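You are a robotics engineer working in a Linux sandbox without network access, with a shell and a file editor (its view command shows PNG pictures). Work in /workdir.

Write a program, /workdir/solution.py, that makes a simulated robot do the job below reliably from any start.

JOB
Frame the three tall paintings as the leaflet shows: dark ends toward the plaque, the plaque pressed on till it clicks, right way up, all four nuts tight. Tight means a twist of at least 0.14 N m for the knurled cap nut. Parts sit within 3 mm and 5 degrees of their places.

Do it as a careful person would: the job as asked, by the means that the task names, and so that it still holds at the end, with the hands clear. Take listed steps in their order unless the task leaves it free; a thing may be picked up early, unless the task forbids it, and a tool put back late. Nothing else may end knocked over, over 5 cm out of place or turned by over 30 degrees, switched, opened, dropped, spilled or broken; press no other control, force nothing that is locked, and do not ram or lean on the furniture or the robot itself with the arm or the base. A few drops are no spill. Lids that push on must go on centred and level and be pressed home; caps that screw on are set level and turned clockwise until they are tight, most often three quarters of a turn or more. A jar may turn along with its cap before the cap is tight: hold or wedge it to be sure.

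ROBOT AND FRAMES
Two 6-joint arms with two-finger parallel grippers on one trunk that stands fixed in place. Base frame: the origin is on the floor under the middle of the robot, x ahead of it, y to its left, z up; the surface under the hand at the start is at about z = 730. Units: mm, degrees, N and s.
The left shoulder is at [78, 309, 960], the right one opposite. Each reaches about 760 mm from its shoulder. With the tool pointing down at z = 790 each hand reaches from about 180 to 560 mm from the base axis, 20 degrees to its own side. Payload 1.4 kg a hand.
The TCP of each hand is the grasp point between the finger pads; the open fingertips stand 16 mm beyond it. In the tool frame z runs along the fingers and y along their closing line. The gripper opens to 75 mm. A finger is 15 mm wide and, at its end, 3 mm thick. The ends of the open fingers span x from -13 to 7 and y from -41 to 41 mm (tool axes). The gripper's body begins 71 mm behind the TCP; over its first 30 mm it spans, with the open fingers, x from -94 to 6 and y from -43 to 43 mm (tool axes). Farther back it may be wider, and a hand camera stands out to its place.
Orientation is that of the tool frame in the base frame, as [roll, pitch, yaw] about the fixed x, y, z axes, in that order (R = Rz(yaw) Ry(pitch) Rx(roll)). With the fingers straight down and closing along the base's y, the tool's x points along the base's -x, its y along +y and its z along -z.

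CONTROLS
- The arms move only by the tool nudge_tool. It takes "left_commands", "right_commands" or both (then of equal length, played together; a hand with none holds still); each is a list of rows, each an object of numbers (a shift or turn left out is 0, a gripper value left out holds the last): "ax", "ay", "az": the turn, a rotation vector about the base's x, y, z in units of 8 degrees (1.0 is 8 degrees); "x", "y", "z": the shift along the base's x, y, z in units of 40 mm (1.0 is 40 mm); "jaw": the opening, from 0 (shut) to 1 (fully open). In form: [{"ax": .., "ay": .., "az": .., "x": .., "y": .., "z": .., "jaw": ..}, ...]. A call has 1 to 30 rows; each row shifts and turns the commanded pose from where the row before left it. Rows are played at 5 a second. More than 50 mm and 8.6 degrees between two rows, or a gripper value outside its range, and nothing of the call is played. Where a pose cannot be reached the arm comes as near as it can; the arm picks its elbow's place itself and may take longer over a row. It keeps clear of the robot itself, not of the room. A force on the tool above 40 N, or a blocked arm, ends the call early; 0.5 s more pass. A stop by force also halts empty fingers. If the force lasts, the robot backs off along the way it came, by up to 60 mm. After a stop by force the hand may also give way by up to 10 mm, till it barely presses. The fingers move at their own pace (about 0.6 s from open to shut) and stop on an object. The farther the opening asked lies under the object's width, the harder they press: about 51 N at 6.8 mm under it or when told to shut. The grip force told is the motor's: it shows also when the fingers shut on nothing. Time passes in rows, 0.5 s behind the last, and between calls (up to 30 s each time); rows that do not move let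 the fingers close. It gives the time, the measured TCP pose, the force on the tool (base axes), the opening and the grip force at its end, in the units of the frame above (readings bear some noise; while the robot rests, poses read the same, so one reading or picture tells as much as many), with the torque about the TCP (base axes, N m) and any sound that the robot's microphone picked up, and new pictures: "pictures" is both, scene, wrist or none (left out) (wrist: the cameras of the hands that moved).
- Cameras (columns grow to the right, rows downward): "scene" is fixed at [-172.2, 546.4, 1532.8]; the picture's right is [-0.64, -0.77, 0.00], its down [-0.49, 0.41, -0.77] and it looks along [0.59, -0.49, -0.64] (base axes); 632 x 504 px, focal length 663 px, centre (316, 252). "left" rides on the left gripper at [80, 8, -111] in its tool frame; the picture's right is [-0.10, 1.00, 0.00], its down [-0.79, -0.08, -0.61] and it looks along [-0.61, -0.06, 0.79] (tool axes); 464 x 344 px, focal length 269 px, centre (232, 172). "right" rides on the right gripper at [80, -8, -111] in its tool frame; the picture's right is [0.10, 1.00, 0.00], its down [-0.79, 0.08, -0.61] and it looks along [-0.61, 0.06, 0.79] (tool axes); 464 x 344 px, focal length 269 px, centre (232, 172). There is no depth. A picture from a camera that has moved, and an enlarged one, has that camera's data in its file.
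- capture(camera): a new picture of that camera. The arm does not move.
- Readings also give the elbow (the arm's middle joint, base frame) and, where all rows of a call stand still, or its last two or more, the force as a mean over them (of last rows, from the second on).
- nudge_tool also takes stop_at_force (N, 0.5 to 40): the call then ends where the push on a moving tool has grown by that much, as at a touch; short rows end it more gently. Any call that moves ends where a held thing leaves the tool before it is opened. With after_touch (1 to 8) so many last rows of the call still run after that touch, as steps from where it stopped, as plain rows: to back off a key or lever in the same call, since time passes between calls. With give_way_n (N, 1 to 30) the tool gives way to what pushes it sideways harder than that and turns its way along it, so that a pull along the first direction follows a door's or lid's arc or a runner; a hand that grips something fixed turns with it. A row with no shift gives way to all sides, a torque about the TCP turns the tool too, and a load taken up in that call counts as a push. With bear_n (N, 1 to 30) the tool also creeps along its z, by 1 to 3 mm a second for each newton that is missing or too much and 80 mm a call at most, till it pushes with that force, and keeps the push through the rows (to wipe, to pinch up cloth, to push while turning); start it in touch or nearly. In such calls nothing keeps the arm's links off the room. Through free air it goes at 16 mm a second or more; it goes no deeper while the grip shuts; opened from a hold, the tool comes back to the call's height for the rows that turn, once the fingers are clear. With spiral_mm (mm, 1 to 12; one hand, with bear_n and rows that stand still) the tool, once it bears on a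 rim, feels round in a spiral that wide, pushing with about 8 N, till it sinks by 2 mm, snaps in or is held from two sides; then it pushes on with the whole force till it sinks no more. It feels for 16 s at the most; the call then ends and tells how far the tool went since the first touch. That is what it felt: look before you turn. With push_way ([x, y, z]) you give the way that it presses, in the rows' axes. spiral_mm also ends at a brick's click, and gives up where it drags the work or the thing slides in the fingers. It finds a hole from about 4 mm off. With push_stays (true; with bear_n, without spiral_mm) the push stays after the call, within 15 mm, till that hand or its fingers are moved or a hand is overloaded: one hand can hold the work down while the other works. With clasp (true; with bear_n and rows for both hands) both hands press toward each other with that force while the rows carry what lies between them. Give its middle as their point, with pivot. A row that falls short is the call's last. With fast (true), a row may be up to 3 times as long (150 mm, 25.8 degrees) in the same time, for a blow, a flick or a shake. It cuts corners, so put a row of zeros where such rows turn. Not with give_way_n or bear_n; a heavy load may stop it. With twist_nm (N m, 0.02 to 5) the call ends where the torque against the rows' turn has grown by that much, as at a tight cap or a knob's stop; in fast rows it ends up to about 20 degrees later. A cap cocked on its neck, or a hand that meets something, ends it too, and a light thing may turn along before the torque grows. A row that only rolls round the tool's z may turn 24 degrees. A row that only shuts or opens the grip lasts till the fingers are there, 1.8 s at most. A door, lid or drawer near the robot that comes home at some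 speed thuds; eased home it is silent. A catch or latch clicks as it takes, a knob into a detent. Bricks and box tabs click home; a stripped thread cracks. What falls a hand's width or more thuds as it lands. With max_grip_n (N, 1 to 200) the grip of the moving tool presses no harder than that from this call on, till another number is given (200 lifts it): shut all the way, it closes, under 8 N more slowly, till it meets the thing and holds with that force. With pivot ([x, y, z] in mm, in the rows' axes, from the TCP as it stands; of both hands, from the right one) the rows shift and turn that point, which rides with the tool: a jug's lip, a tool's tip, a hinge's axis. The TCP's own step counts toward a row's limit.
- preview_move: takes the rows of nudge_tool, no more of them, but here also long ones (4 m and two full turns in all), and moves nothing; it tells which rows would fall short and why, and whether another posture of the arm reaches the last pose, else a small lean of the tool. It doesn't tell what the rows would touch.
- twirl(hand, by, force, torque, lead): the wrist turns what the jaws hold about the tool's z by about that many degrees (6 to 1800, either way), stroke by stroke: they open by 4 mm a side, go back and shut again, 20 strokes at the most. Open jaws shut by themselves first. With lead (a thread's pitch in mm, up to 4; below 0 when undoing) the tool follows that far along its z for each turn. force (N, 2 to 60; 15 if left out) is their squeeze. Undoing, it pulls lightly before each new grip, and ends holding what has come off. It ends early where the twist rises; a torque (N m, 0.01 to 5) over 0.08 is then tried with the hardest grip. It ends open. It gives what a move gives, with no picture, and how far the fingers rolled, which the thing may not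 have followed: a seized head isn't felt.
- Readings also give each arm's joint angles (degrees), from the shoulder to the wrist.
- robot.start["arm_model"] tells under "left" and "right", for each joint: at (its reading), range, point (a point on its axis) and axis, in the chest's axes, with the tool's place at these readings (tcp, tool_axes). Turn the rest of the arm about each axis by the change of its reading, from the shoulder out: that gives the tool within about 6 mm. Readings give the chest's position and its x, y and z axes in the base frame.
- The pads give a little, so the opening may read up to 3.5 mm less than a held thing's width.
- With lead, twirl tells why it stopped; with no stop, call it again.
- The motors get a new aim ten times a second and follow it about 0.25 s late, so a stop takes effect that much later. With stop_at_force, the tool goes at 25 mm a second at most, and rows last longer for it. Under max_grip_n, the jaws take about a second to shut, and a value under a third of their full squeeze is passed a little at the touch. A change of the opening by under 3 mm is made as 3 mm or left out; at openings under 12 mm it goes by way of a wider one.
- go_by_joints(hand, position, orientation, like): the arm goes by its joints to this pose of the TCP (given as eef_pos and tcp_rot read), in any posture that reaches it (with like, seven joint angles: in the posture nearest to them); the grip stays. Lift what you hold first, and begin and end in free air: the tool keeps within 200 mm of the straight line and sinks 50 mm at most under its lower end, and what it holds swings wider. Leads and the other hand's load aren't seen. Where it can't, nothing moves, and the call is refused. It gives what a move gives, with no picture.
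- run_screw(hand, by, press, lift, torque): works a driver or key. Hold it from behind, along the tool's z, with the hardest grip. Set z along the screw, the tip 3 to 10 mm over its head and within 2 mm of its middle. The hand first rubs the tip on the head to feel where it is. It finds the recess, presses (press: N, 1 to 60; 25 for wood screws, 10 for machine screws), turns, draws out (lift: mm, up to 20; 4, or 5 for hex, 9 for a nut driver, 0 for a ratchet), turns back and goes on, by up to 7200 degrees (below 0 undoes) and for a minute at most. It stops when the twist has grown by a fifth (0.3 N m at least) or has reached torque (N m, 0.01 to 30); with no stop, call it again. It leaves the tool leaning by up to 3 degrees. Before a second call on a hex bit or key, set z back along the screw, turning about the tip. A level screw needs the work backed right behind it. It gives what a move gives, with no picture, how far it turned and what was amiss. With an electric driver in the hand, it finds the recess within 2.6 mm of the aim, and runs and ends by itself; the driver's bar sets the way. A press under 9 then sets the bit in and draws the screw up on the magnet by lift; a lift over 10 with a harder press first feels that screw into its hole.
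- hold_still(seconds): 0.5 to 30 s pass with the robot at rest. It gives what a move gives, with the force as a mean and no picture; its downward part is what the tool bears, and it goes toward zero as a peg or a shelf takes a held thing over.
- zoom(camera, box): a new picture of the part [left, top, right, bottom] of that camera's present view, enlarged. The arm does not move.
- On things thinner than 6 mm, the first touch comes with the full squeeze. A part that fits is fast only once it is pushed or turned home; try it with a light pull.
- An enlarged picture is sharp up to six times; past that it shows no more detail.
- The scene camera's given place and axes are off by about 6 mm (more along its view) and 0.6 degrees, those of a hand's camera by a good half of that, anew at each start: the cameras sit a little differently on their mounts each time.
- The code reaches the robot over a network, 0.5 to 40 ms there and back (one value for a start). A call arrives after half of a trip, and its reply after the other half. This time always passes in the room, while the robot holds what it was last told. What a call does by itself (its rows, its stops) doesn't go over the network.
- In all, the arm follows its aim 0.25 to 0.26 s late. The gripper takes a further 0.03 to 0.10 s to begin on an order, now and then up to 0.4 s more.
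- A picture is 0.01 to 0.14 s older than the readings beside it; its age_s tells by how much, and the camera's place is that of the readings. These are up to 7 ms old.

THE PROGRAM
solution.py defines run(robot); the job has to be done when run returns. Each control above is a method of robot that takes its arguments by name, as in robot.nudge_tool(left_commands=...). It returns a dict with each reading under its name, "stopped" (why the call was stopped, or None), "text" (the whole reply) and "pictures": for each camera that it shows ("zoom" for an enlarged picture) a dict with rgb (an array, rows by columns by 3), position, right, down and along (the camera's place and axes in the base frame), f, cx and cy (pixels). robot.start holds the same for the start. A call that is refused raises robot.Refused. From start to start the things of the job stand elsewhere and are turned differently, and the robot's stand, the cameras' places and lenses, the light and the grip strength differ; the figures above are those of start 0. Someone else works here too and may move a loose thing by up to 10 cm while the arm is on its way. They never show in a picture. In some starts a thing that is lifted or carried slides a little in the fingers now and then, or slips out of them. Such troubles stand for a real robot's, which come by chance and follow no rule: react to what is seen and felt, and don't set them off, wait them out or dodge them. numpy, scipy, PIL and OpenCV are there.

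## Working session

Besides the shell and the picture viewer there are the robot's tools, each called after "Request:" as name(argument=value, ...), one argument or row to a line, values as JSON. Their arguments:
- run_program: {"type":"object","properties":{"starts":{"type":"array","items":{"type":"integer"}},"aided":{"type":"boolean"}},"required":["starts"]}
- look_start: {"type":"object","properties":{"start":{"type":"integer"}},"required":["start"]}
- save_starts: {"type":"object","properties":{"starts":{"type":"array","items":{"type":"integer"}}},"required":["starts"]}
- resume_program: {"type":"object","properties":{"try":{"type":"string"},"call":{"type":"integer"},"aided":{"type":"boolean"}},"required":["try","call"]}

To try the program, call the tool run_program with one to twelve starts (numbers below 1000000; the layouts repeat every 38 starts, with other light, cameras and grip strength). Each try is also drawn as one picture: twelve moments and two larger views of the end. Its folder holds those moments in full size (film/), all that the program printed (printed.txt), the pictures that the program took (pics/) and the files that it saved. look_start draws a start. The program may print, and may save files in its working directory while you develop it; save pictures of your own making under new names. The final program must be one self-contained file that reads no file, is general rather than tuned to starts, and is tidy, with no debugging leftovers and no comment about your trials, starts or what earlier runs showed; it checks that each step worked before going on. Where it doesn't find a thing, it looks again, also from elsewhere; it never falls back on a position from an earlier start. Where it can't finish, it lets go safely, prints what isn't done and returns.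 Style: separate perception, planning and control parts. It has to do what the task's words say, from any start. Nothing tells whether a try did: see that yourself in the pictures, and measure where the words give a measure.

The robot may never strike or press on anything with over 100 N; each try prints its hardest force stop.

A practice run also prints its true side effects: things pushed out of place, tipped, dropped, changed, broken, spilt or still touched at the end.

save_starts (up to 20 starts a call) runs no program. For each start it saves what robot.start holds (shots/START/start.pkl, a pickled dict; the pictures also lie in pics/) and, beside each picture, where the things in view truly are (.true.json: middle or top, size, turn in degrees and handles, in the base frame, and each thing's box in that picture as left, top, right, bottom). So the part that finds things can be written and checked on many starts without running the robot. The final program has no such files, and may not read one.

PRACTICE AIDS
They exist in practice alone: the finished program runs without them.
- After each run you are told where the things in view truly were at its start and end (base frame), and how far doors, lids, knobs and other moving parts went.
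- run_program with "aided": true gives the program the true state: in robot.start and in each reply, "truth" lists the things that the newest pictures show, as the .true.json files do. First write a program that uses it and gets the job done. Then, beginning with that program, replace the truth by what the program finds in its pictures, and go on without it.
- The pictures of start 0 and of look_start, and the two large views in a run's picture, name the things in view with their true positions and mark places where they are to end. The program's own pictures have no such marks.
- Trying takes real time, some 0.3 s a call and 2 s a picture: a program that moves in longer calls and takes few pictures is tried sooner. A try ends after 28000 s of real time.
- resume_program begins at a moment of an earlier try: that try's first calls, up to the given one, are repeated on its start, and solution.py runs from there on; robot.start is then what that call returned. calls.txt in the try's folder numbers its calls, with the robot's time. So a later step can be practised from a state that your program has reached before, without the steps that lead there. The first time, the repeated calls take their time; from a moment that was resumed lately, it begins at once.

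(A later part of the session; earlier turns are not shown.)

```bash
cd /workdir && ls && cat build.sh && wc -l src/*.py
```

```text
an1.py
an10.py
an11.py
an12.py
an13.py
an14.py
an15.py
an16.py
an17.py
an18.py
an19.py
an2.py
an20.py
an21.py
an22.py
an23.py
an24.py
an25.py
an26.py
an27.py
an28.py
an29.py
an3.py
an30.py
an31.py
an32.py
an33.py
an34.py
an4.py
an5.py
an5b.py
an6.py
an7.py
an8.py
an9.py
build.sh
cal.pkl
dev.py
devp.py
fake.py
fits.pkl
fits2.pkl
fits3.pkl
kin0.py
lay.py
mont.py
pics
plot.py
pv.py
runs
shots
solution.py
src
start0
truth.py
v
#!/bin/bash
cd /workdir; (echo "import os; os.environ['OPENBLAS_NUM_THREADS']='1'"; cat src/[a-h]_*.py src/dev_main.py src/$1.py) > solution.py; python3 -m pyflakes solution.py 2>/dev/null | head; python3 -c "exec(open('solution.py').read())"
   147 src/a_geom.py
   199 src/b_shapes.py
   129 src/c_track.py
   235 src/d_world.py
    56 src/dev_fit.py
    75 src/dev_main.py
    17 src/dev_rec.py
   226 src/e_find.py
    20 src/exp10.py
    16 src/exp11.py
    16 src/exp12.py
    18 src/exp13.py
    46 src/exp2.py
    46 src/exp3.py
    43 src/exp4.py
    53 src/exp5.py
    33 src/exp6.py
    11 src/exp7.py
    14 src/exp8.py
    15 src/exp9.py
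   343 src/f_plan.py
   201 src/g_control.py
   404 src/h_job.py
  2363 total
```

```bash
cd /workdir && cat src/a_*.py src/b_*.py
```

```text
import copy
import functools
import itertools
from collections import Counter
from typing import NamedTuple

import cv2
import numpy as np
from scipy.linalg import block_diag
from scipy.spatial.transform import Rotation

# ======================================================================
# Geometry helpers. Poses are 4x4 matrices; lengths in mm, angles in degrees.
# ======================================================================

EX, EY, EZ = np.eye(3)


def unit(v):
    return np.asarray(v, float) / np.linalg.norm(v)


def grid(*axes):
    return np.array(list(itertools.product(*axes)), float)


def wrap(angle, period=360.0):
    return (angle + period / 2) % period - period / 2


def rot(vector):
    """Rotation matrix of a rotation vector."""
    return cv2.Rodrigues(np.radians(np.asarray(vector, float)))[0]


def rotvec(R):
    return Rotation.from_matrix(R).as_rotvec(degrees=True)


def pose(p=(0, 0, 0), R=None):
    T = np.eye(4)
    T[:3, 3] = p
    if R is not None:
        T[:3, :3] = R
    return T


def flat_pose(x, y, z, yaw=0.0):
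    return pose((x, y, z), rot(EZ * yaw))


def inv(T):
    return pose(-T[:3, :3].T @ T[:3, 3], T[:3, :3].T)


def apply(T, points):
    return np.asarray(points, float) @ T[:3, :3].T + T[:3, 3]


def moved(T, step):
    """T shifted by step[:3] and turned about its own origin by step[3:], in the outer axes."""
    return pose(T[:3, 3] + step[:3], rot(step[3:]) @ T[:3, :3])


def step_between(A, B):
    """The step for which moved(A, step) is B."""
    return np.r_[B[:3, 3] - A[:3, 3], rotvec(B[:3, :3] @ A[:3, :3].T)]


def shifted(T, shift):
    return pose(T[:3, 3] + shift, T[:3, :3])


def raised(T, height):
    return shifted(T, EZ * height)


def yaw_of(T):
    return np.degrees(np.arctan2(T[1, 0], T[0, 0]))


def tilt_of(T):
    return np.degrees(np.arccos(np.clip(T[2, 2], -1, 1)))


# ======================================================================
# Arm kinematics. Joint 1 and joint 6 count anticlockwise seen from above for both arms.
# ======================================================================

BASES = {'left': np.array([60.0, 300.0, 960.0]), 'right': np.array([60.0, -300.0, 960.0])}
SHOULDER_OUT, UPPER_ARM, WRIST_DROP = 20.0, 264.0, 74.0
FOREARM, FOREARM_BEND = np.hypot(245.0, 60.0), np.degrees(np.arctan2(60.0, 245.0))
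WRIST_IN_TOOL = np.array([-44.0, 0.0, -166.3])
TOOL_DOWN = np.diag([-1.0, 1.0, -1.0])
JOINT_LOW = np.array([-100.0, -40.0, 22.0, -84.0, -80.0, -115.0])
JOINT_HIGH = np.array([100.0, 110.0, 170.0, 84.0, 80.0, 115.0])


def joint_axes(hand, q):
    """A point on each joint's axis, the axes, and the TCP's orientation."""
    upper, fore, last = np.radians([q[1], q[1] + q[2] - FOREARM_BEND, q[1] + q[2] + q[3]])
    links = [(0, 0, 0), (SHOULDER_OUT, 0, 0)]
    links += [(length * np.sin(a), 0, length * np.cos(a))
              for length, a in ((UPPER_ARM, upper), (FOREARM, fore), (WRIST_DROP, last))]
    swing = rot(EZ * q[0])
    pitched = swing @ rot(EY * (q[1] + q[2] + q[3] - 180))
    rolled = pitched @ rot(EX * q[4])
    points = BASES[hand] + np.cumsum(links + [(0, 0, 0)], axis=0) @ swing.T
    axes = np.array([EZ, swing[:, 1], swing[:, 1], swing[:, 1], pitched[:, 0], rolled[:, 2]])
    return points, axes, rolled @ rot(EZ * q[5]) @ TOOL_DOWN


def forward(hand, q):
    """Pose of the TCP at the joint angles q."""
    points, _, R = joint_axes(hand, q)
    return pose(points[5] - R @ WRIST_IN_TOOL, R)


def inverse(hand, T):
    """Joint angles for the TCP pose T (elbow up), or None beyond the arm's length."""
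    w = apply(T, WRIST_IN_TOOL) - BASES[hand]
    swing = np.degrees(np.arctan2(w[1], w[0]))
    M = rot(EZ * -swing) @ T[:3, :3] @ TOOL_DOWN
    side = np.degrees(np.arcsin(np.clip(-M[1, 2], -1, 1)))
    last = np.degrees(np.arctan2(M[0, 2], M[2, 2])) + 180
    spin = np.degrees(np.arctan2(M[1, 0], M[1, 1]))
    r = np.hypot(w[0], w[1]) - SHOULDER_OUT - WRIST_DROP * np.sin(np.radians(last))
    z = w[2] - WRIST_DROP * np.cos(np.radians(last))
    c = (r * r + z * z - UPPER_ARM ** 2 - FOREARM ** 2) / (2 * UPPER_ARM * FOREARM)
    if abs(c) > 1:
        return None
    bend = np.arccos(c)
    upper = np.degrees(np.arctan2(r, z) - np.arctan2(FOREARM * np.sin(bend), UPPER_ARM + FOREARM * c))
    elbow = np.degrees(bend) + FOREARM_BEND
    return np.array([swing, upper, elbow, last - upper - elbow, side, spin])


def joint_margin(hand, T):
    """Degrees left to the nearest joint limit; negative where the pose is out of reach."""
    q = inverse(hand, T)
    return -99.0 if q is None else float(np.minimum(q - JOINT_LOW, JOINT_HIGH - q).min())


def jacobian(hand, q):
    """The TCP's step for one degree of each joint, in columns."""
    points, axes, R = joint_axes(hand, q)
    return np.c_[np.radians(np.cross(axes, points[5] - R @ WRIST_IN_TOOL - points)), axes].T

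# ======================================================================
# Shapes of the parts. Each part's origin is the middle of its underside, x along its length.
# ======================================================================


class Shape:
    """Convex solids, which hide what lies behind them, and the edges that show in a picture."""

    def __init__(self, size):
        self.size = np.array(size, float)
        self.normals, self.offsets = np.zeros((0, 8, 3)), np.zeros((0, 8))
        self.points, self.tangents = np.zeros((0, 3)), np.zeros((0, 3))
        self.turned = []

    def solid(self, normals, offsets):
        order = np.arange(8) % len(offsets)
        self.normals = np.concatenate([self.normals, [np.asarray(normals, float)[order]]])
        self.offsets = np.concatenate([self.offsets, [np.asarray(offsets, float)[order]]])

    def box(self, low, high):
        self.solid(np.r_[np.eye(3), -np.eye(3)], np.r_[high, -np.array(low)])

    def line(self, a, b, spacing):
        a, b = np.array(a, float), np.array(b, float)
        n = max(1, round(np.linalg.norm(b - a) / spacing))
        self.points = np.r_[self.points, a + np.outer((np.arange(n) + 0.5) / n, b - a)]
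        self.tangents = np.r_[self.tangents, np.tile(unit(b - a), (n, 1))]

    def loop(self, corners, spacing):
        for a, b in zip(corners, np.roll(corners, -1, axis=0)):
            self.line(a, b, spacing)

    def ring(self, x, y, z, radius, n=10):
        a = np.arange(n) * 2 * np.pi / n
        self.points = np.r_[self.points, np.c_[x + radius * np.cos(a), y + radius * np.sin(a), np.full(n, z)]]
        self.tangents = np.r_[self.tangents, np.c_[-np.sin(a), np.cos(a), np.zeros(n)]]

    def prism(self, outline, width, spacing):
        """Edges of an outline in x and z that is drawn out along y."""
        for y in (-width / 2, width / 2):
            self.loop([(x, y, z) for x, z in outline], spacing)
        for x, z in outline:
            self.line((x, -width / 2, z), (x, width / 2, z), min(spacing, 4))

    def block(self, length, width, height, spacing):
        self.box((-length / 2, -width / 2, 0), (length / 2, width / 2, height))
        self.prism([(-length / 2, 0), (length / 2, 0), (length / 2, height), (-length / 2, height)], width, spacing)

    def post(self, x, y, low, high, radius, levels):
        """An upright cylinder; its two sides show at so many levels."""
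        a = np.arange(6) * np.pi / 3
        normals = np.r_[np.c_[np.cos(a), np.sin(a), np.zeros(6)], [EZ, -EZ]]
        self.solid(normals, np.r_[normals[:6] @ (x, y, 0) + 0.87 * radius, high, -low])
        self.turned += [(x, y, low + (high - low) * (i + 0.5) / levels, radius, 0.0) for i in range(levels)]

    def edges(self, eye):
        """Edge points and their directions as seen from eye (in the shape's frame), hidden ones included."""
        if not self.turned:
            return self.points, self.tangents
        x, y, z, radius, slope = np.array(self.turned).T
        dx, dy = eye[0] - x, eye[1] - y
        c = (radius + slope * (eye[2] - z)) / np.maximum(np.hypot(dx, dy), 1e-6)
        shown = np.abs(c) < 1
        points, tangents = [self.points], [self.tangents]
        for side in (-1, 1):
            a = np.arctan2(dy, dx) + side * np.arccos(np.clip(c, -1, 1))
            points.append(np.c_[x + radius * np.cos(a), y + radius * np.sin(a), z][shown])
            tangents.append(np.c_[slope * np.cos(a), slope * np.sin(a), np.ones(len(a))][shown])
        return np.concatenate(points), np.concatenate(tangents)

    def hides(self, points, eye, grow=-0.25):
        """Which points (in the shape's frame) have one of the solids between them and eye."""
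        normals = self.normals.reshape(-1, 3)
        gap = (self.offsets.ravel() + grow - points @ normals.T).reshape(len(points), -1, 8)
        rate = ((eye - points) @ normals.T).reshape(gap.shape)
        rate[np.abs(rate) < 1e-9] = 1e-9
        t = gap / rate
        enter = np.where(rate < 0, t, 0).max(axis=2)
        leave = np.where(rate > 0, t, 1).min(axis=2)
        return (np.maximum(enter, 0) < leave).any(axis=1)

    def distance(self, points):
        """How far the nearest of the points (in the shape's frame) lies outside the solids, at least."""
        beyond = points @ self.normals.reshape(-1, 3).T - self.offsets.ravel()
        return beyond.reshape(len(points), -1, 8).max(axis=2).min()

    def corners(self):
        return grid((-0.5, 0.5), (-0.5, 0.5), (0, 1)) * self.size


TABLE_Z, TRAY_TOP, BOARD_TOP, PAINTING_TOP = 730.0, 8.0, 10.0, 33.0
COLUMNS, PEG_ROWS, PEG_TOP = (-64, 0, 64), (-25, 45), 20.0
PLAQUE_Y, PIN_TOP = -66.0, 17.0
STUD_X, STUD_Y, STUD_TOP = 110.0, 90.0, 44.0


def board_shape():
    shape = Shape((238, 198, BOARD_TOP))
    shape.box((-119, -99, 0), (119, 99, BOARD_TOP))
    shape.prism([(-119, 2), (119, 2), (119, BOARD_TOP), (-119, BOARD_TOP)], 198, 6)
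    for x, y in itertools.product(COLUMNS, PEG_ROWS):
        shape.post(x, y, BOARD_TOP, PEG_TOP - 1, 3.0, 3)
        shape.ring(x, y, PEG_TOP - 0.5, 2.6, 8)
    for x, y in itertools.product((-STUD_X, STUD_X), (-STUD_Y, STUD_Y)):
        shape.post(x, y, BOARD_TOP, STUD_TOP - 1, 2.75, 9)
        shape.ring(x, y, STUD_TOP - 0.5, 2.4, 8)
    for x in (-20, 20):
        shape.post(x, PLAQUE_Y, BOARD_TOP, PIN_TOP - 1.5, 2.4, 2)
    for a, b in ((28.3, 5.6), (29.7, 7.0)):
        shape.loop([(x, PLAQUE_Y + y, BOARD_TOP) for x, y in ((-a, -b), (a, -b), (a, b), (-a, b))], 6)
    return shape


def block_shape(size, spacing, holes=()):
    shape = Shape(size)
    shape.block(*size, spacing)
    for x in holes:
        shape.ring(x, 0, size[2], 3.45, 12)
    return shape


def rail_shape(length, tabs_low):
    shape = Shape((length, 18, 24))
    end, lap = length / 2, length / 2 - 18.5
    full, cut = (0, 24) if tabs_low else (24, 0)
    shape.box((-lap, -9, 0), (lap, 9, 24))
    shape.box((-end, -9, min(full, 12)), (end, 9, max(full, 12)))
    half = [(end, full), (end, 12), (lap, 12), (lap, cut)]
    shape.prism(half + [(-x, z) for x, z in half[::-1]], 18, 5)
    for x in (9 - end, end - 9):
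        shape.ring(x, 0, max(full, 12), 3.85, 12)
        shape.ring(x, 0, min(full, 12), 3.85, 12)
    return shape


def nut_shape():
    shape = Shape((19, 19, 16))
    shape.post(0, 0, 0, 11, 9.5, 5)
    shape.ring(0, 0, 0, 9.5, 24)
    shape.ring(0, 0, 0, 3.0, 10)
    shape.ring(0, 0, 11, 9.5, 24)
    for a in np.radians(np.arange(10, 90, 10)):
        shape.turned.append((0, 0, 11 + 5 * np.sin(a), 8.7 * np.cos(a), -8.7 / 5 * np.tan(a)))
    return shape


PAINTING = block_shape((120, 50, 16), 4)
SHAPES = {'board': board_shape(), 'cleat': block_shape((106, 36, 14), 4, (-35, 35)),
          'orange painting': PAINTING, 'pink painting': PAINTING, 'blue painting': PAINTING,
          'plaque': block_shape((60, 16, 14), 3), 'long rail': rail_shape(238, True),
          'short rail': rail_shape(198, False), 'nut': nut_shape()}

# The hand, in its tool frame. A finger's sections: height over the tip, back edge, outer and inner face.
FINGER_TIP, FINGER_FRONT, FULL_OPENING = 16.0, 6.0, 75.0
FINGER_SECTIONS = np.array([(0, -8.5, 3.2, 0.5), (28, -36.5, 8.2, 1.2), (50, -58.5, 17.5, 2.2), (68, -94.0, 24.0, 2.2),
                            (88, -94.0, 26.0, 2.2)])
PAD = pose((-2, 0, 10))
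PALM = grid((-94, 6), (-45, 45), (-64, -101))
HAND_BULK = np.r_[grid(np.linspace(-94, 6, 9), np.linspace(-43, 43, 8), [-71]),
                  grid(np.linspace(-94, 6, 9), (-50, 50), (-101, -150)),
                  grid((66, 78, 90, 102), (-20, -7, 7, 20), (-100, -134))]


def finger_sections(opening):
    """For each of the two fingers, the corners of its sections."""
    return np.array([[[(x, side * (opening / 2 + y), FINGER_TIP - up) for x in (back, FINGER_FRONT) for y in faces]
                      for up, back, *faces in FINGER_SECTIONS] for side in (-1, 1)])


@functools.lru_cache(maxsize=64)
def finger_points(opening):
    """Points all over the two fingers."""
    points = []
    for up in (0, 3, 6, 10, 14, 19, 25, 32, 40, 50, 60, 68):
        back, thick = (np.interp(up, FINGER_SECTIONS[:, 0], FINGER_SECTIONS[:, k]) for k in (1, 2))
        across = np.array([-thick, 0, opening, opening + thick]) - opening / 2
        points.append(grid(np.linspace(back, FINGER_FRONT, 4 + up // 6), across, [FINGER_TIP - up]))
    return np.concatenate(points)


def open_hand_shape(hand):
    """The outline of the open hand as its own camera sees it."""
    shape = Shape((100, 120, 90))
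    shape.box((-94, -43, -101), (-90, 43, -95))
    outline = [(6, 59.8, -45.5), (6, 45.7, -11.5), (6, 40.7, 15.8), (6, 38.0, 15.8), (-8.5, 38.4, 15.8), (-48.5, 41.2, -23.5)]
    for side in (-1, 1):
        corners = np.array(outline) * (1, side, 1)
        for a, b in zip(corners, corners[1:]):
            shape.line(a, b, 2)
    side = 1 if hand == 'left' else -1
    shape.line((6, 5 * side, -64), (6, 22 * side, -64), 2)
    return shape


def camera_in_tool(hand):
    side = 1 if hand == 'left' else -1
    R = rot(EZ * 5.6 * side) @ rot(EY * -37.7) @ rot(EZ * 90)
    return pose(rot(EZ * 5.6 * side) @ (80.8, -0.4 * side, -110.7), R)
```

```bash
cd /workdir && cat src/c_*.py src/d_*.py
```

```text
# ======================================================================
# Perception: fitting a shape's edges to pictures
# ======================================================================


class View:
    """A wrist picture with the arm's state when it was taken. World.aim gives it its camera pose, T."""

    def __init__(self, hand, picture, joints, lag, opening, mount):
        self.hand, self.joints, self.lag, self.opening = hand, joints, lag, opening
        self.rgb = np.asarray(picture['rgb'], np.float32)
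        self.f, self.centre = picture['f'], np.array([picture['cx'], picture['cy']]) - 0.5
        self.size = np.array(self.rgb.shape[1::-1])
        self.mask_hand(mount)

    def mask_hand(self, mount):
        """Marks what the hand hides, given the camera's pose on it."""
        self.T, self.clear = mount, np.ones(self.rgb.shape[:2], np.uint8)
        fingers = finger_sections(self.opening)
        for piece in [PALM] + [finger[k:k + 2].reshape(-1, 3) for finger in fingers for k in range(len(finger) - 1)]:
            cv2.fillConvexPoly(self.clear, cv2.convexHull(self.project(piece)[0].round().astype(np.int32)), 0)
        self.clear = cv2.erode(self.clear, np.ones((int(self.f / 70) | 1,) * 2))

    def project(self, points):
        c = (points - self.T[:3, 3]) @ self.T[:3, :3]
        return self.centre + self.f * c[..., :2] / np.maximum(c[..., 2:], 1.0), c[..., 2]

    def shows(self, points):
        """Which points lie inside the picture and not behind the hand."""
        uv, depth = self.project(points)
        inside = ((uv >= 3) & (uv <= self.size - 4)).all(axis=-1) & (depth > 30)
        pixel = np.clip(uv, 0, self.size - 1).round().astype(int)
        return inside & (self.clear[pixel[..., 1], pixel[..., 0]] > 0)

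    def sample(self, uv, image=None):
        uv = np.asarray(uv, np.float32)
        return cv2.remap(self.rgb if image is None else image, uv[..., 0], uv[..., 1], cv2.INTER_LINEAR,
                         borderMode=cv2.BORDER_REPLICATE)


def edge_candidates(view, uv, normal, reach, keep=4):
    """Offsets (pixels along normal) and strengths of the colour edges near the points uv."""
    steps = np.arange(-reach - 2, reach + 3)
    line = uv[:, None] + steps[:, None] * normal[:, None]
    tangent = (normal @ [[0, 1], [-1, 0]])[:, None]
    strips = [view.sample(line + k * tangent) for k in (-2, -1, 0, 1, 2)]
    profile = sum(strips) / 5
    across = np.linalg.norm(profile[:, 2:] - profile[:, :-2], axis=2) / 2
    along = np.linalg.norm(strips[4] + strips[3] - strips[1] - strips[0], axis=2)[:, 2:-2] / 6
    before, here, after = across[:, :-2], across[:, 1:-1], across[:, 2:]
    floor = 2.0 + 0.035 * np.linalg.norm(profile, axis=2)[:, 2:-2]
    strength = np.where((here > before) & (here >= after), here ** 2 / (here ** 2 + floor ** 2 + 6 * along ** 2), 0)
    offset = steps[2:-2] + 0.5 * (before - after) / np.minimum(before - 2 * here + after, -1e-6)
    best = np.argsort(-strength, axis=1)[:, :keep]
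    return np.take_along_axis(offset, best, 1), np.take_along_axis(strength, best, 1)


def unhidden(view, points, bodies):
    """Which points the view shows past the bodies, a list of (shape, pose)."""
    shown = view.shows(points)
    for shape, T in bodies:
        if shown.any():
            back = inv(T)
            shown[shown] = ~shape.hides(apply(back, points[shown]), apply(back, view.T[:3, 3]))
    return shown


def visible_edges(view, shape, T, others):
    """Pixels and picture normals of the shape's edge points, and how far a step of T moves them along these."""
    points, tangents = shape.edges(apply(inv(T), view.T[:3, 3]))
    points, tangents = apply(T, points), tangents @ T[:3, :3].T
    uv, depth = view.project(points)
    run = view.project(points + 0.1 * tangents)[0] - uv
    length = np.linalg.norm(run, axis=1)
    keep = unhidden(view, points, [(shape, T)] + others) & (length * depth > 0.02 * view.f)
    normal = (run[keep] / length[keep, None]) @ [[0, -1], [1, 0]]
    slope = np.c_[normal, -(normal * (uv[keep] - view.centre)).sum(1) / view.f]
    gradient = slope * (view.f / depth[keep, None]) @ view.T[:3, :3].T
    return uv[keep], normal, np.c_[gradient, np.radians(np.cross(points[keep] - T[:3, 3], gradient))]


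def settle(J, offset, strength, steps, pull, info, widths):
    """Moves each trial step towards the nearest agreement with the edges, through ever narrower tolerances."""
    outer = (J[:, :, None] * J[:, None]).reshape(len(J), 36)
    for width in widths:
        miss = offset[None] - (steps @ J.T)[:, :, None]
        share = strength * np.exp(-0.5 * (miss / width) ** 2)
        total = share.sum(2)
        weight = 0.5 / (total + 0.15) / width ** 2
        H = ((total * weight) @ outer).reshape(-1, 6, 6) + info
        b = ((share * miss).sum(2) * weight) @ J - (steps + pull) @ info
        steps = steps + np.linalg.solve(H, b[..., None])[..., 0]
    miss = offset[None] - (steps @ J.T)[:, :, None]
    return steps, (strength * np.exp(-0.5 * (miss / widths[-1]) ** 2)).max(2), H


class Fit(NamedTuple):
    T: np.ndarray
    cov: np.ndarray
    match: float
    count: int


def fit_edges(views, shape, start, cov, others):
    """The pose near start, within about cov, at which the shape's edges lie on those in the views."""
    info, T = np.linalg.inv(cov), start
    for stage in range(3):
        edges = [(view, *visible_edges(view, shape, T, others)) for view in views]
        edges = [e for e in edges if len(e[1]) >= 6]
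        if not edges:
            return Fit(start, cov, 0.0, 0)
        J = np.concatenate([e[3] for e in edges])
        doubt = np.sqrt(((J @ cov) * J).sum(1).max()) if stage == 0 else 0.0
        reach = int(np.clip(2.5 * doubt, 5, 45))
        found = [edge_candidates(view, uv, normal, reach, 4 if reach < 20 else 6) for view, uv, normal, _ in edges]
        offset, strength = (np.concatenate(part) for part in zip(*found))
        steps, widths = np.zeros((1, 6)), (1.5, 1, 1)
        if doubt > 1:
            trials = np.random.default_rng(0).multivariate_normal(np.zeros(6), cov, int(min(8 * doubt, 100)))
            steps, widths = np.r_[steps, trials], np.geomspace(np.clip(doubt / 2, 1.5, 6), 1.3, 8)
            few = slice(None, None, len(J) // 250 + 1)
            J, offset, strength = J[few], offset[few], strength[few]
        pull = step_between(start, T)
        steps, match, H = settle(J, offset, strength, steps, pull, info, widths)
        best = (match.sum(1) - 0.5 * (((steps + pull) @ info) * (steps + pull)).sum(1)).argmax()
        T = moved(T, steps[best])
    return Fit(T, np.linalg.inv(H[best]), float(match[best].mean()), len(J))


# ======================================================================
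# Perception: one Kalman filter over the errors of both arms and the poses of all things
# ======================================================================

# A joint's error has four causes: a fixed offset, sag under the hand's weight, give under the motor's torque and a
# rest that is new at each pose. Usual values and spreads, in degrees:
JOINT_ERRORS = np.array([(0, 0.4, 0, 0, 0, 0), (0, 0, 0.15, 0.5, 0.1, 0),
                         (-0.29, -0.07, -0.04, -0.1, -0.25, -0.14), (0, 0, 0, 0, 0, 0)])
JOINT_SPREAD = np.array([(1.2, 2, 2.8, 2.8, 2, 3), (0.01, 0.2, 0.25, 0.4, 0.3, 0.01),
                         (0.12, 0.04, 0.08, 0.07, 0.1, 0.07), (0.08, 0.07, 0.07, 0.1, 0.1, 0.1)])
STAND_TILT = {'left': (0.27, -0.7, 0), 'right': (-0.27, -0.7, 0)}
STAND_SPREAD = np.array([4.0, 3.0, 2.5, 0.25, 0.35, 0.01])
MOUNT_SPREAD = np.array([3.0, 3.0, 3.0, 0.3, 0.3, 0.3])


def lever(F, T):
    """Takes a step of the pose F into the step of the pose T that is fixed to it."""
    G = np.eye(6)
    G[:3, 3:] = np.radians(np.cross(np.eye(3), T[:3, 3] - F[:3, 3]).T)
    return G


def both(R):
    return np.kron(np.eye(2), R)


class Frame:
    """A pose that hangs on a parent: a hand, the board or, for None, the room."""

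    def __init__(self, parent, local, columns):
        self.parent, self.local, self.columns = parent, local, columns

    def locate(self, n):
        F, G = self.parent.locate(n) if self.parent else (np.eye(4), np.zeros((6, n)))
        T = F @ self.local
        G = lever(F, T) @ G
        G[:, self.columns] += both(F[:3, :3])
        return T, G

    @property
    def T(self):
        return self.parent.T @ self.local if self.parent else self.local

    def correct(self, change):
        self.local = moved(self.local, change)


class Thing(Frame):
    def __init__(self, kind, local, columns):
        super().__init__(None, local, columns)
        self.kind = kind

    @property
    def shape(self):
        return SHAPES[self.kind]

    @property
    def middle(self):
        return apply(self.T, EZ * self.shape.size[2] / 2)

    def doubt(self, spread, about=None):
        """The covariance of a step of this spread in the thing's own frame, or in the frame about (in its parent's)."""
        about = self.local if about is None else about
        G = lever(about, self.local) @ both(about[:3, :3])
        return G @ np.diag(np.square(spread)) @ G.T

    def slack(self):
        """The covariance of a move that it may have made unseen: in the fingers, on the board or over the table."""
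        spin = self.kind != 'nut'
        if isinstance(self.parent, Tool):
            return self.doubt((2.5, 0.3, 2.5, 0.5, 5, 0.5 * spin), PAD)
        if self.parent:
            return self.doubt((1.5, 1.5, 4, 2, 2, spin))
        return self.doubt((4, 4, 0, 0, 0, 3 * spin), pose(self.middle))


class Tool:
    """Where a hand truly is, given its arm's joint readings and how far these lag behind the command."""

    def __init__(self, hand, stand, columns):
        self.hand, self.stand, self.columns = hand, stand, columns
        self.errors = JOINT_ERRORS.copy()
        self.joints, self.lag = np.zeros(6), np.zeros(6)

    def causes(self, q, lag):
        J = jacobian(self.hand, q)
        weight_at = forward(self.hand, q)[:3, :3] @ (-35, 0, -110)
        load = -(np.degrees(J[2]) + np.cross(J[3:].T, weight_at)[:, 2]) / 100
        return np.array([np.ones(6), load, np.clip(lag, -4, 4), np.ones(6)])

    def footing(self):
        return self.stand.T @ pose(-BASES[self.hand])

    def true_pose(self, q, lag):
        return self.footing() @ forward(self.hand, q + (self.errors * self.causes(q, lag)).sum(0))

    def rough_reading_for(self, T):
        q = inverse(self.hand, inv(self.footing()) @ T)
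        return None if q is None else q - self.errors[0]

    def reading_for(self, T, lag):
        """The joint readings at which the hand truly has the pose T, or None."""
        q = inverse(self.hand, inv(self.footing()) @ T)
        return None if q is None else q - (self.errors * self.causes(q - self.errors[0], lag)).sum(0)

    def locate(self, n):
        F, G = self.stand.locate(n)
        T, causes = self.T, self.causes(self.joints, self.lag)
        J = jacobian(self.hand, self.angles)
        G = lever(F, T) @ G
        G[:, self.columns] = np.hstack([J * cause for cause in causes])
        return T, G

    @property
    def angles(self):
        return self.joints + (self.errors * self.causes(self.joints, self.lag)).sum(0)

    @property
    def T(self):
        return self.true_pose(self.joints, self.lag)

    def correct(self, change):
        self.errors += change.reshape(4, 6)


class World:
    def __init__(self):
        self.cov = np.zeros((0, 0))
        self.stands = {hand: Frame(None, pose(BASES[hand], rot(STAND_TILT[hand])), self.allot(STAND_SPREAD))
                       for hand in BASES}
        self.tools = {hand: Tool(hand, stand, self.allot(JOINT_SPREAD.ravel())) for hand, stand in self.stands.items()}
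        self.cameras = {hand: Frame(tool, camera_in_tool(hand), self.allot(MOUNT_SPREAD))
                        for hand, tool in self.tools.items()}
        self.things, self.fixtures, self.casts = [], {}, {}

    def allot(self, spread):
        n = len(self.cov)
        self.cov = block_diag(self.cov, np.diag(np.square(spread)))
        return np.arange(n, len(self.cov))

    def forget(self, columns, cov):
        self.cov[columns], self.cov[:, columns] = 0, 0
        self.cov[np.ix_(columns, columns)] = cov

    def add(self, kind, T, spread):
        thing = Thing(kind, T, self.allot(spread))
        self.put(thing, None, T, spread)
        self.things.append(thing)
        return thing

    @property
    def board(self):
        return self.things[0]

    def loose_parts(self):
        return [thing for thing in self.things[1:] if thing.parent is None]

    def put(self, thing, parent, local, spread, about=None):
        """Hangs thing on parent, with that doubt about its pose there."""
        thing.parent, thing.local = parent, local
        self.forget(thing.columns, thing.doubt(spread, about))

    def loosen(self, thing, cov):
        self.cov[np.ix_(thing.columns, thing.columns)] += cov

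    def bodies(self, but=None):
        return [(thing.shape, thing.T) for thing in self.things if thing is not but]

    def fit_mount(self, views):
        """Finds the camera's place on a hand from the open fingers, which alone stay sharp in the mean of its views."""
        hand, camera = views[0].hand, self.cameras[views[0].hand]
        mean = copy.copy(views[0])
        mean.rgb, mean.T = np.mean([view.rgb for view in views], axis=0), camera_in_tool(hand)
        mean.clear = np.ones_like(mean.clear)
        G = lever(mean.T, np.eye(4))
        fit = fit_edges([mean], open_hand_shape(hand), np.eye(4), G @ np.diag(MOUNT_SPREAD ** 2) @ G.T, [])
        if fit.match > 0.55:
            camera.local = inv(fit.T) @ mean.T
            G = np.linalg.inv(G)
            self.forget(camera.columns, G @ (fit.cov + np.diag([0.3, 0.15, 0.3, 0.1, 0.1, 0.1]) ** 2) @ G.T)
            for view in views:
                view.mask_hand(camera.local)

    def aim(self, view):
        tool = self.tools[view.hand]
        tool.errors[3] = 0
        view.T = tool.true_pose(view.joints, view.lag) @ self.cameras[view.hand].local
        return view

    def enter(self, view):
        """Makes view the one that the next observations come from."""
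        tool = self.tools[view.hand]
        tool.joints, tool.lag, tool.errors[3] = view.joints, view.lag, 0
        self.forget(tool.columns[18:], np.diag(JOINT_SPREAD[3] ** 2))
        self.cov[tool.columns[:6], tool.columns[:6]] += 0.01 ** 2

    def observe(self, view, thing, least=0.45, restless=False):
        """Fits thing, which may have moved if restless, in the entered view. A good match corrects the filter."""
        n = len(self.cov)
        view.T, eye = self.cameras[view.hand].locate(n)
        T, G = thing.locate(n)
        G = G - lever(view.T, T) @ eye
        turn = np.degrees(0.25 / thing.shape.size[0])
        doubt = G @ self.cov @ G.T + np.diag(np.square([0.12, 0.12, 0.3, 2 * turn, 2 * turn, turn]))
        fit = fit_edges([view], thing.shape, T, doubt, self.bodies(thing))
        if restless and fit.match < 0.8 and fit.count >= 20:
            wider = doubt + G[:, thing.columns] @ thing.slack() @ G[:, thing.columns].T
            other = fit_edges([view], thing.shape, T, wider, self.bodies(thing))
            if other.match > max(fit.match + 0.05 + 5 / fit.count, least) and other.count > 0.7 * fit.count:
                note('   jumped', thing.kind, fit.match, other.match, step_between(T, other.T))
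                self.loosen(thing, thing.slack())
                fit, doubt = other, wider
        if fit.match >= least and fit.count >= 12:
            gain = self.cov @ G.T @ np.linalg.inv(doubt)
            self.cov = self.cov - gain @ (doubt - fit.cov) @ gain.T
            self.cov = (self.cov + self.cov.T) / 2
            change = gain @ step_between(T, fit.T)
            for part in [*self.stands.values(), *self.tools.values(), *self.cameras.values(), *self.things]:
                part.correct(change[part.columns])
        return fit

    def absorb(self, views, things, restless=False):
        """Observes the things in all views. Returns how well each one matched, None where it hardly showed."""
        present = [(tool, tool.joints, tool.lag) for tool in self.tools.values()]
        sums = np.zeros((len(things), 2))
        for view in views:
            self.enter(view)
            for total, thing in zip(sums, things):
                fit = self.observe(view, thing, restless=restless)
                total += fit.match * fit.count, fit.count
        for tool, joints, lag in present:
            tool.joints, tool.lag = joints, lag
        return [matched / count if count >= 20 else None for matched, count in sums]
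```

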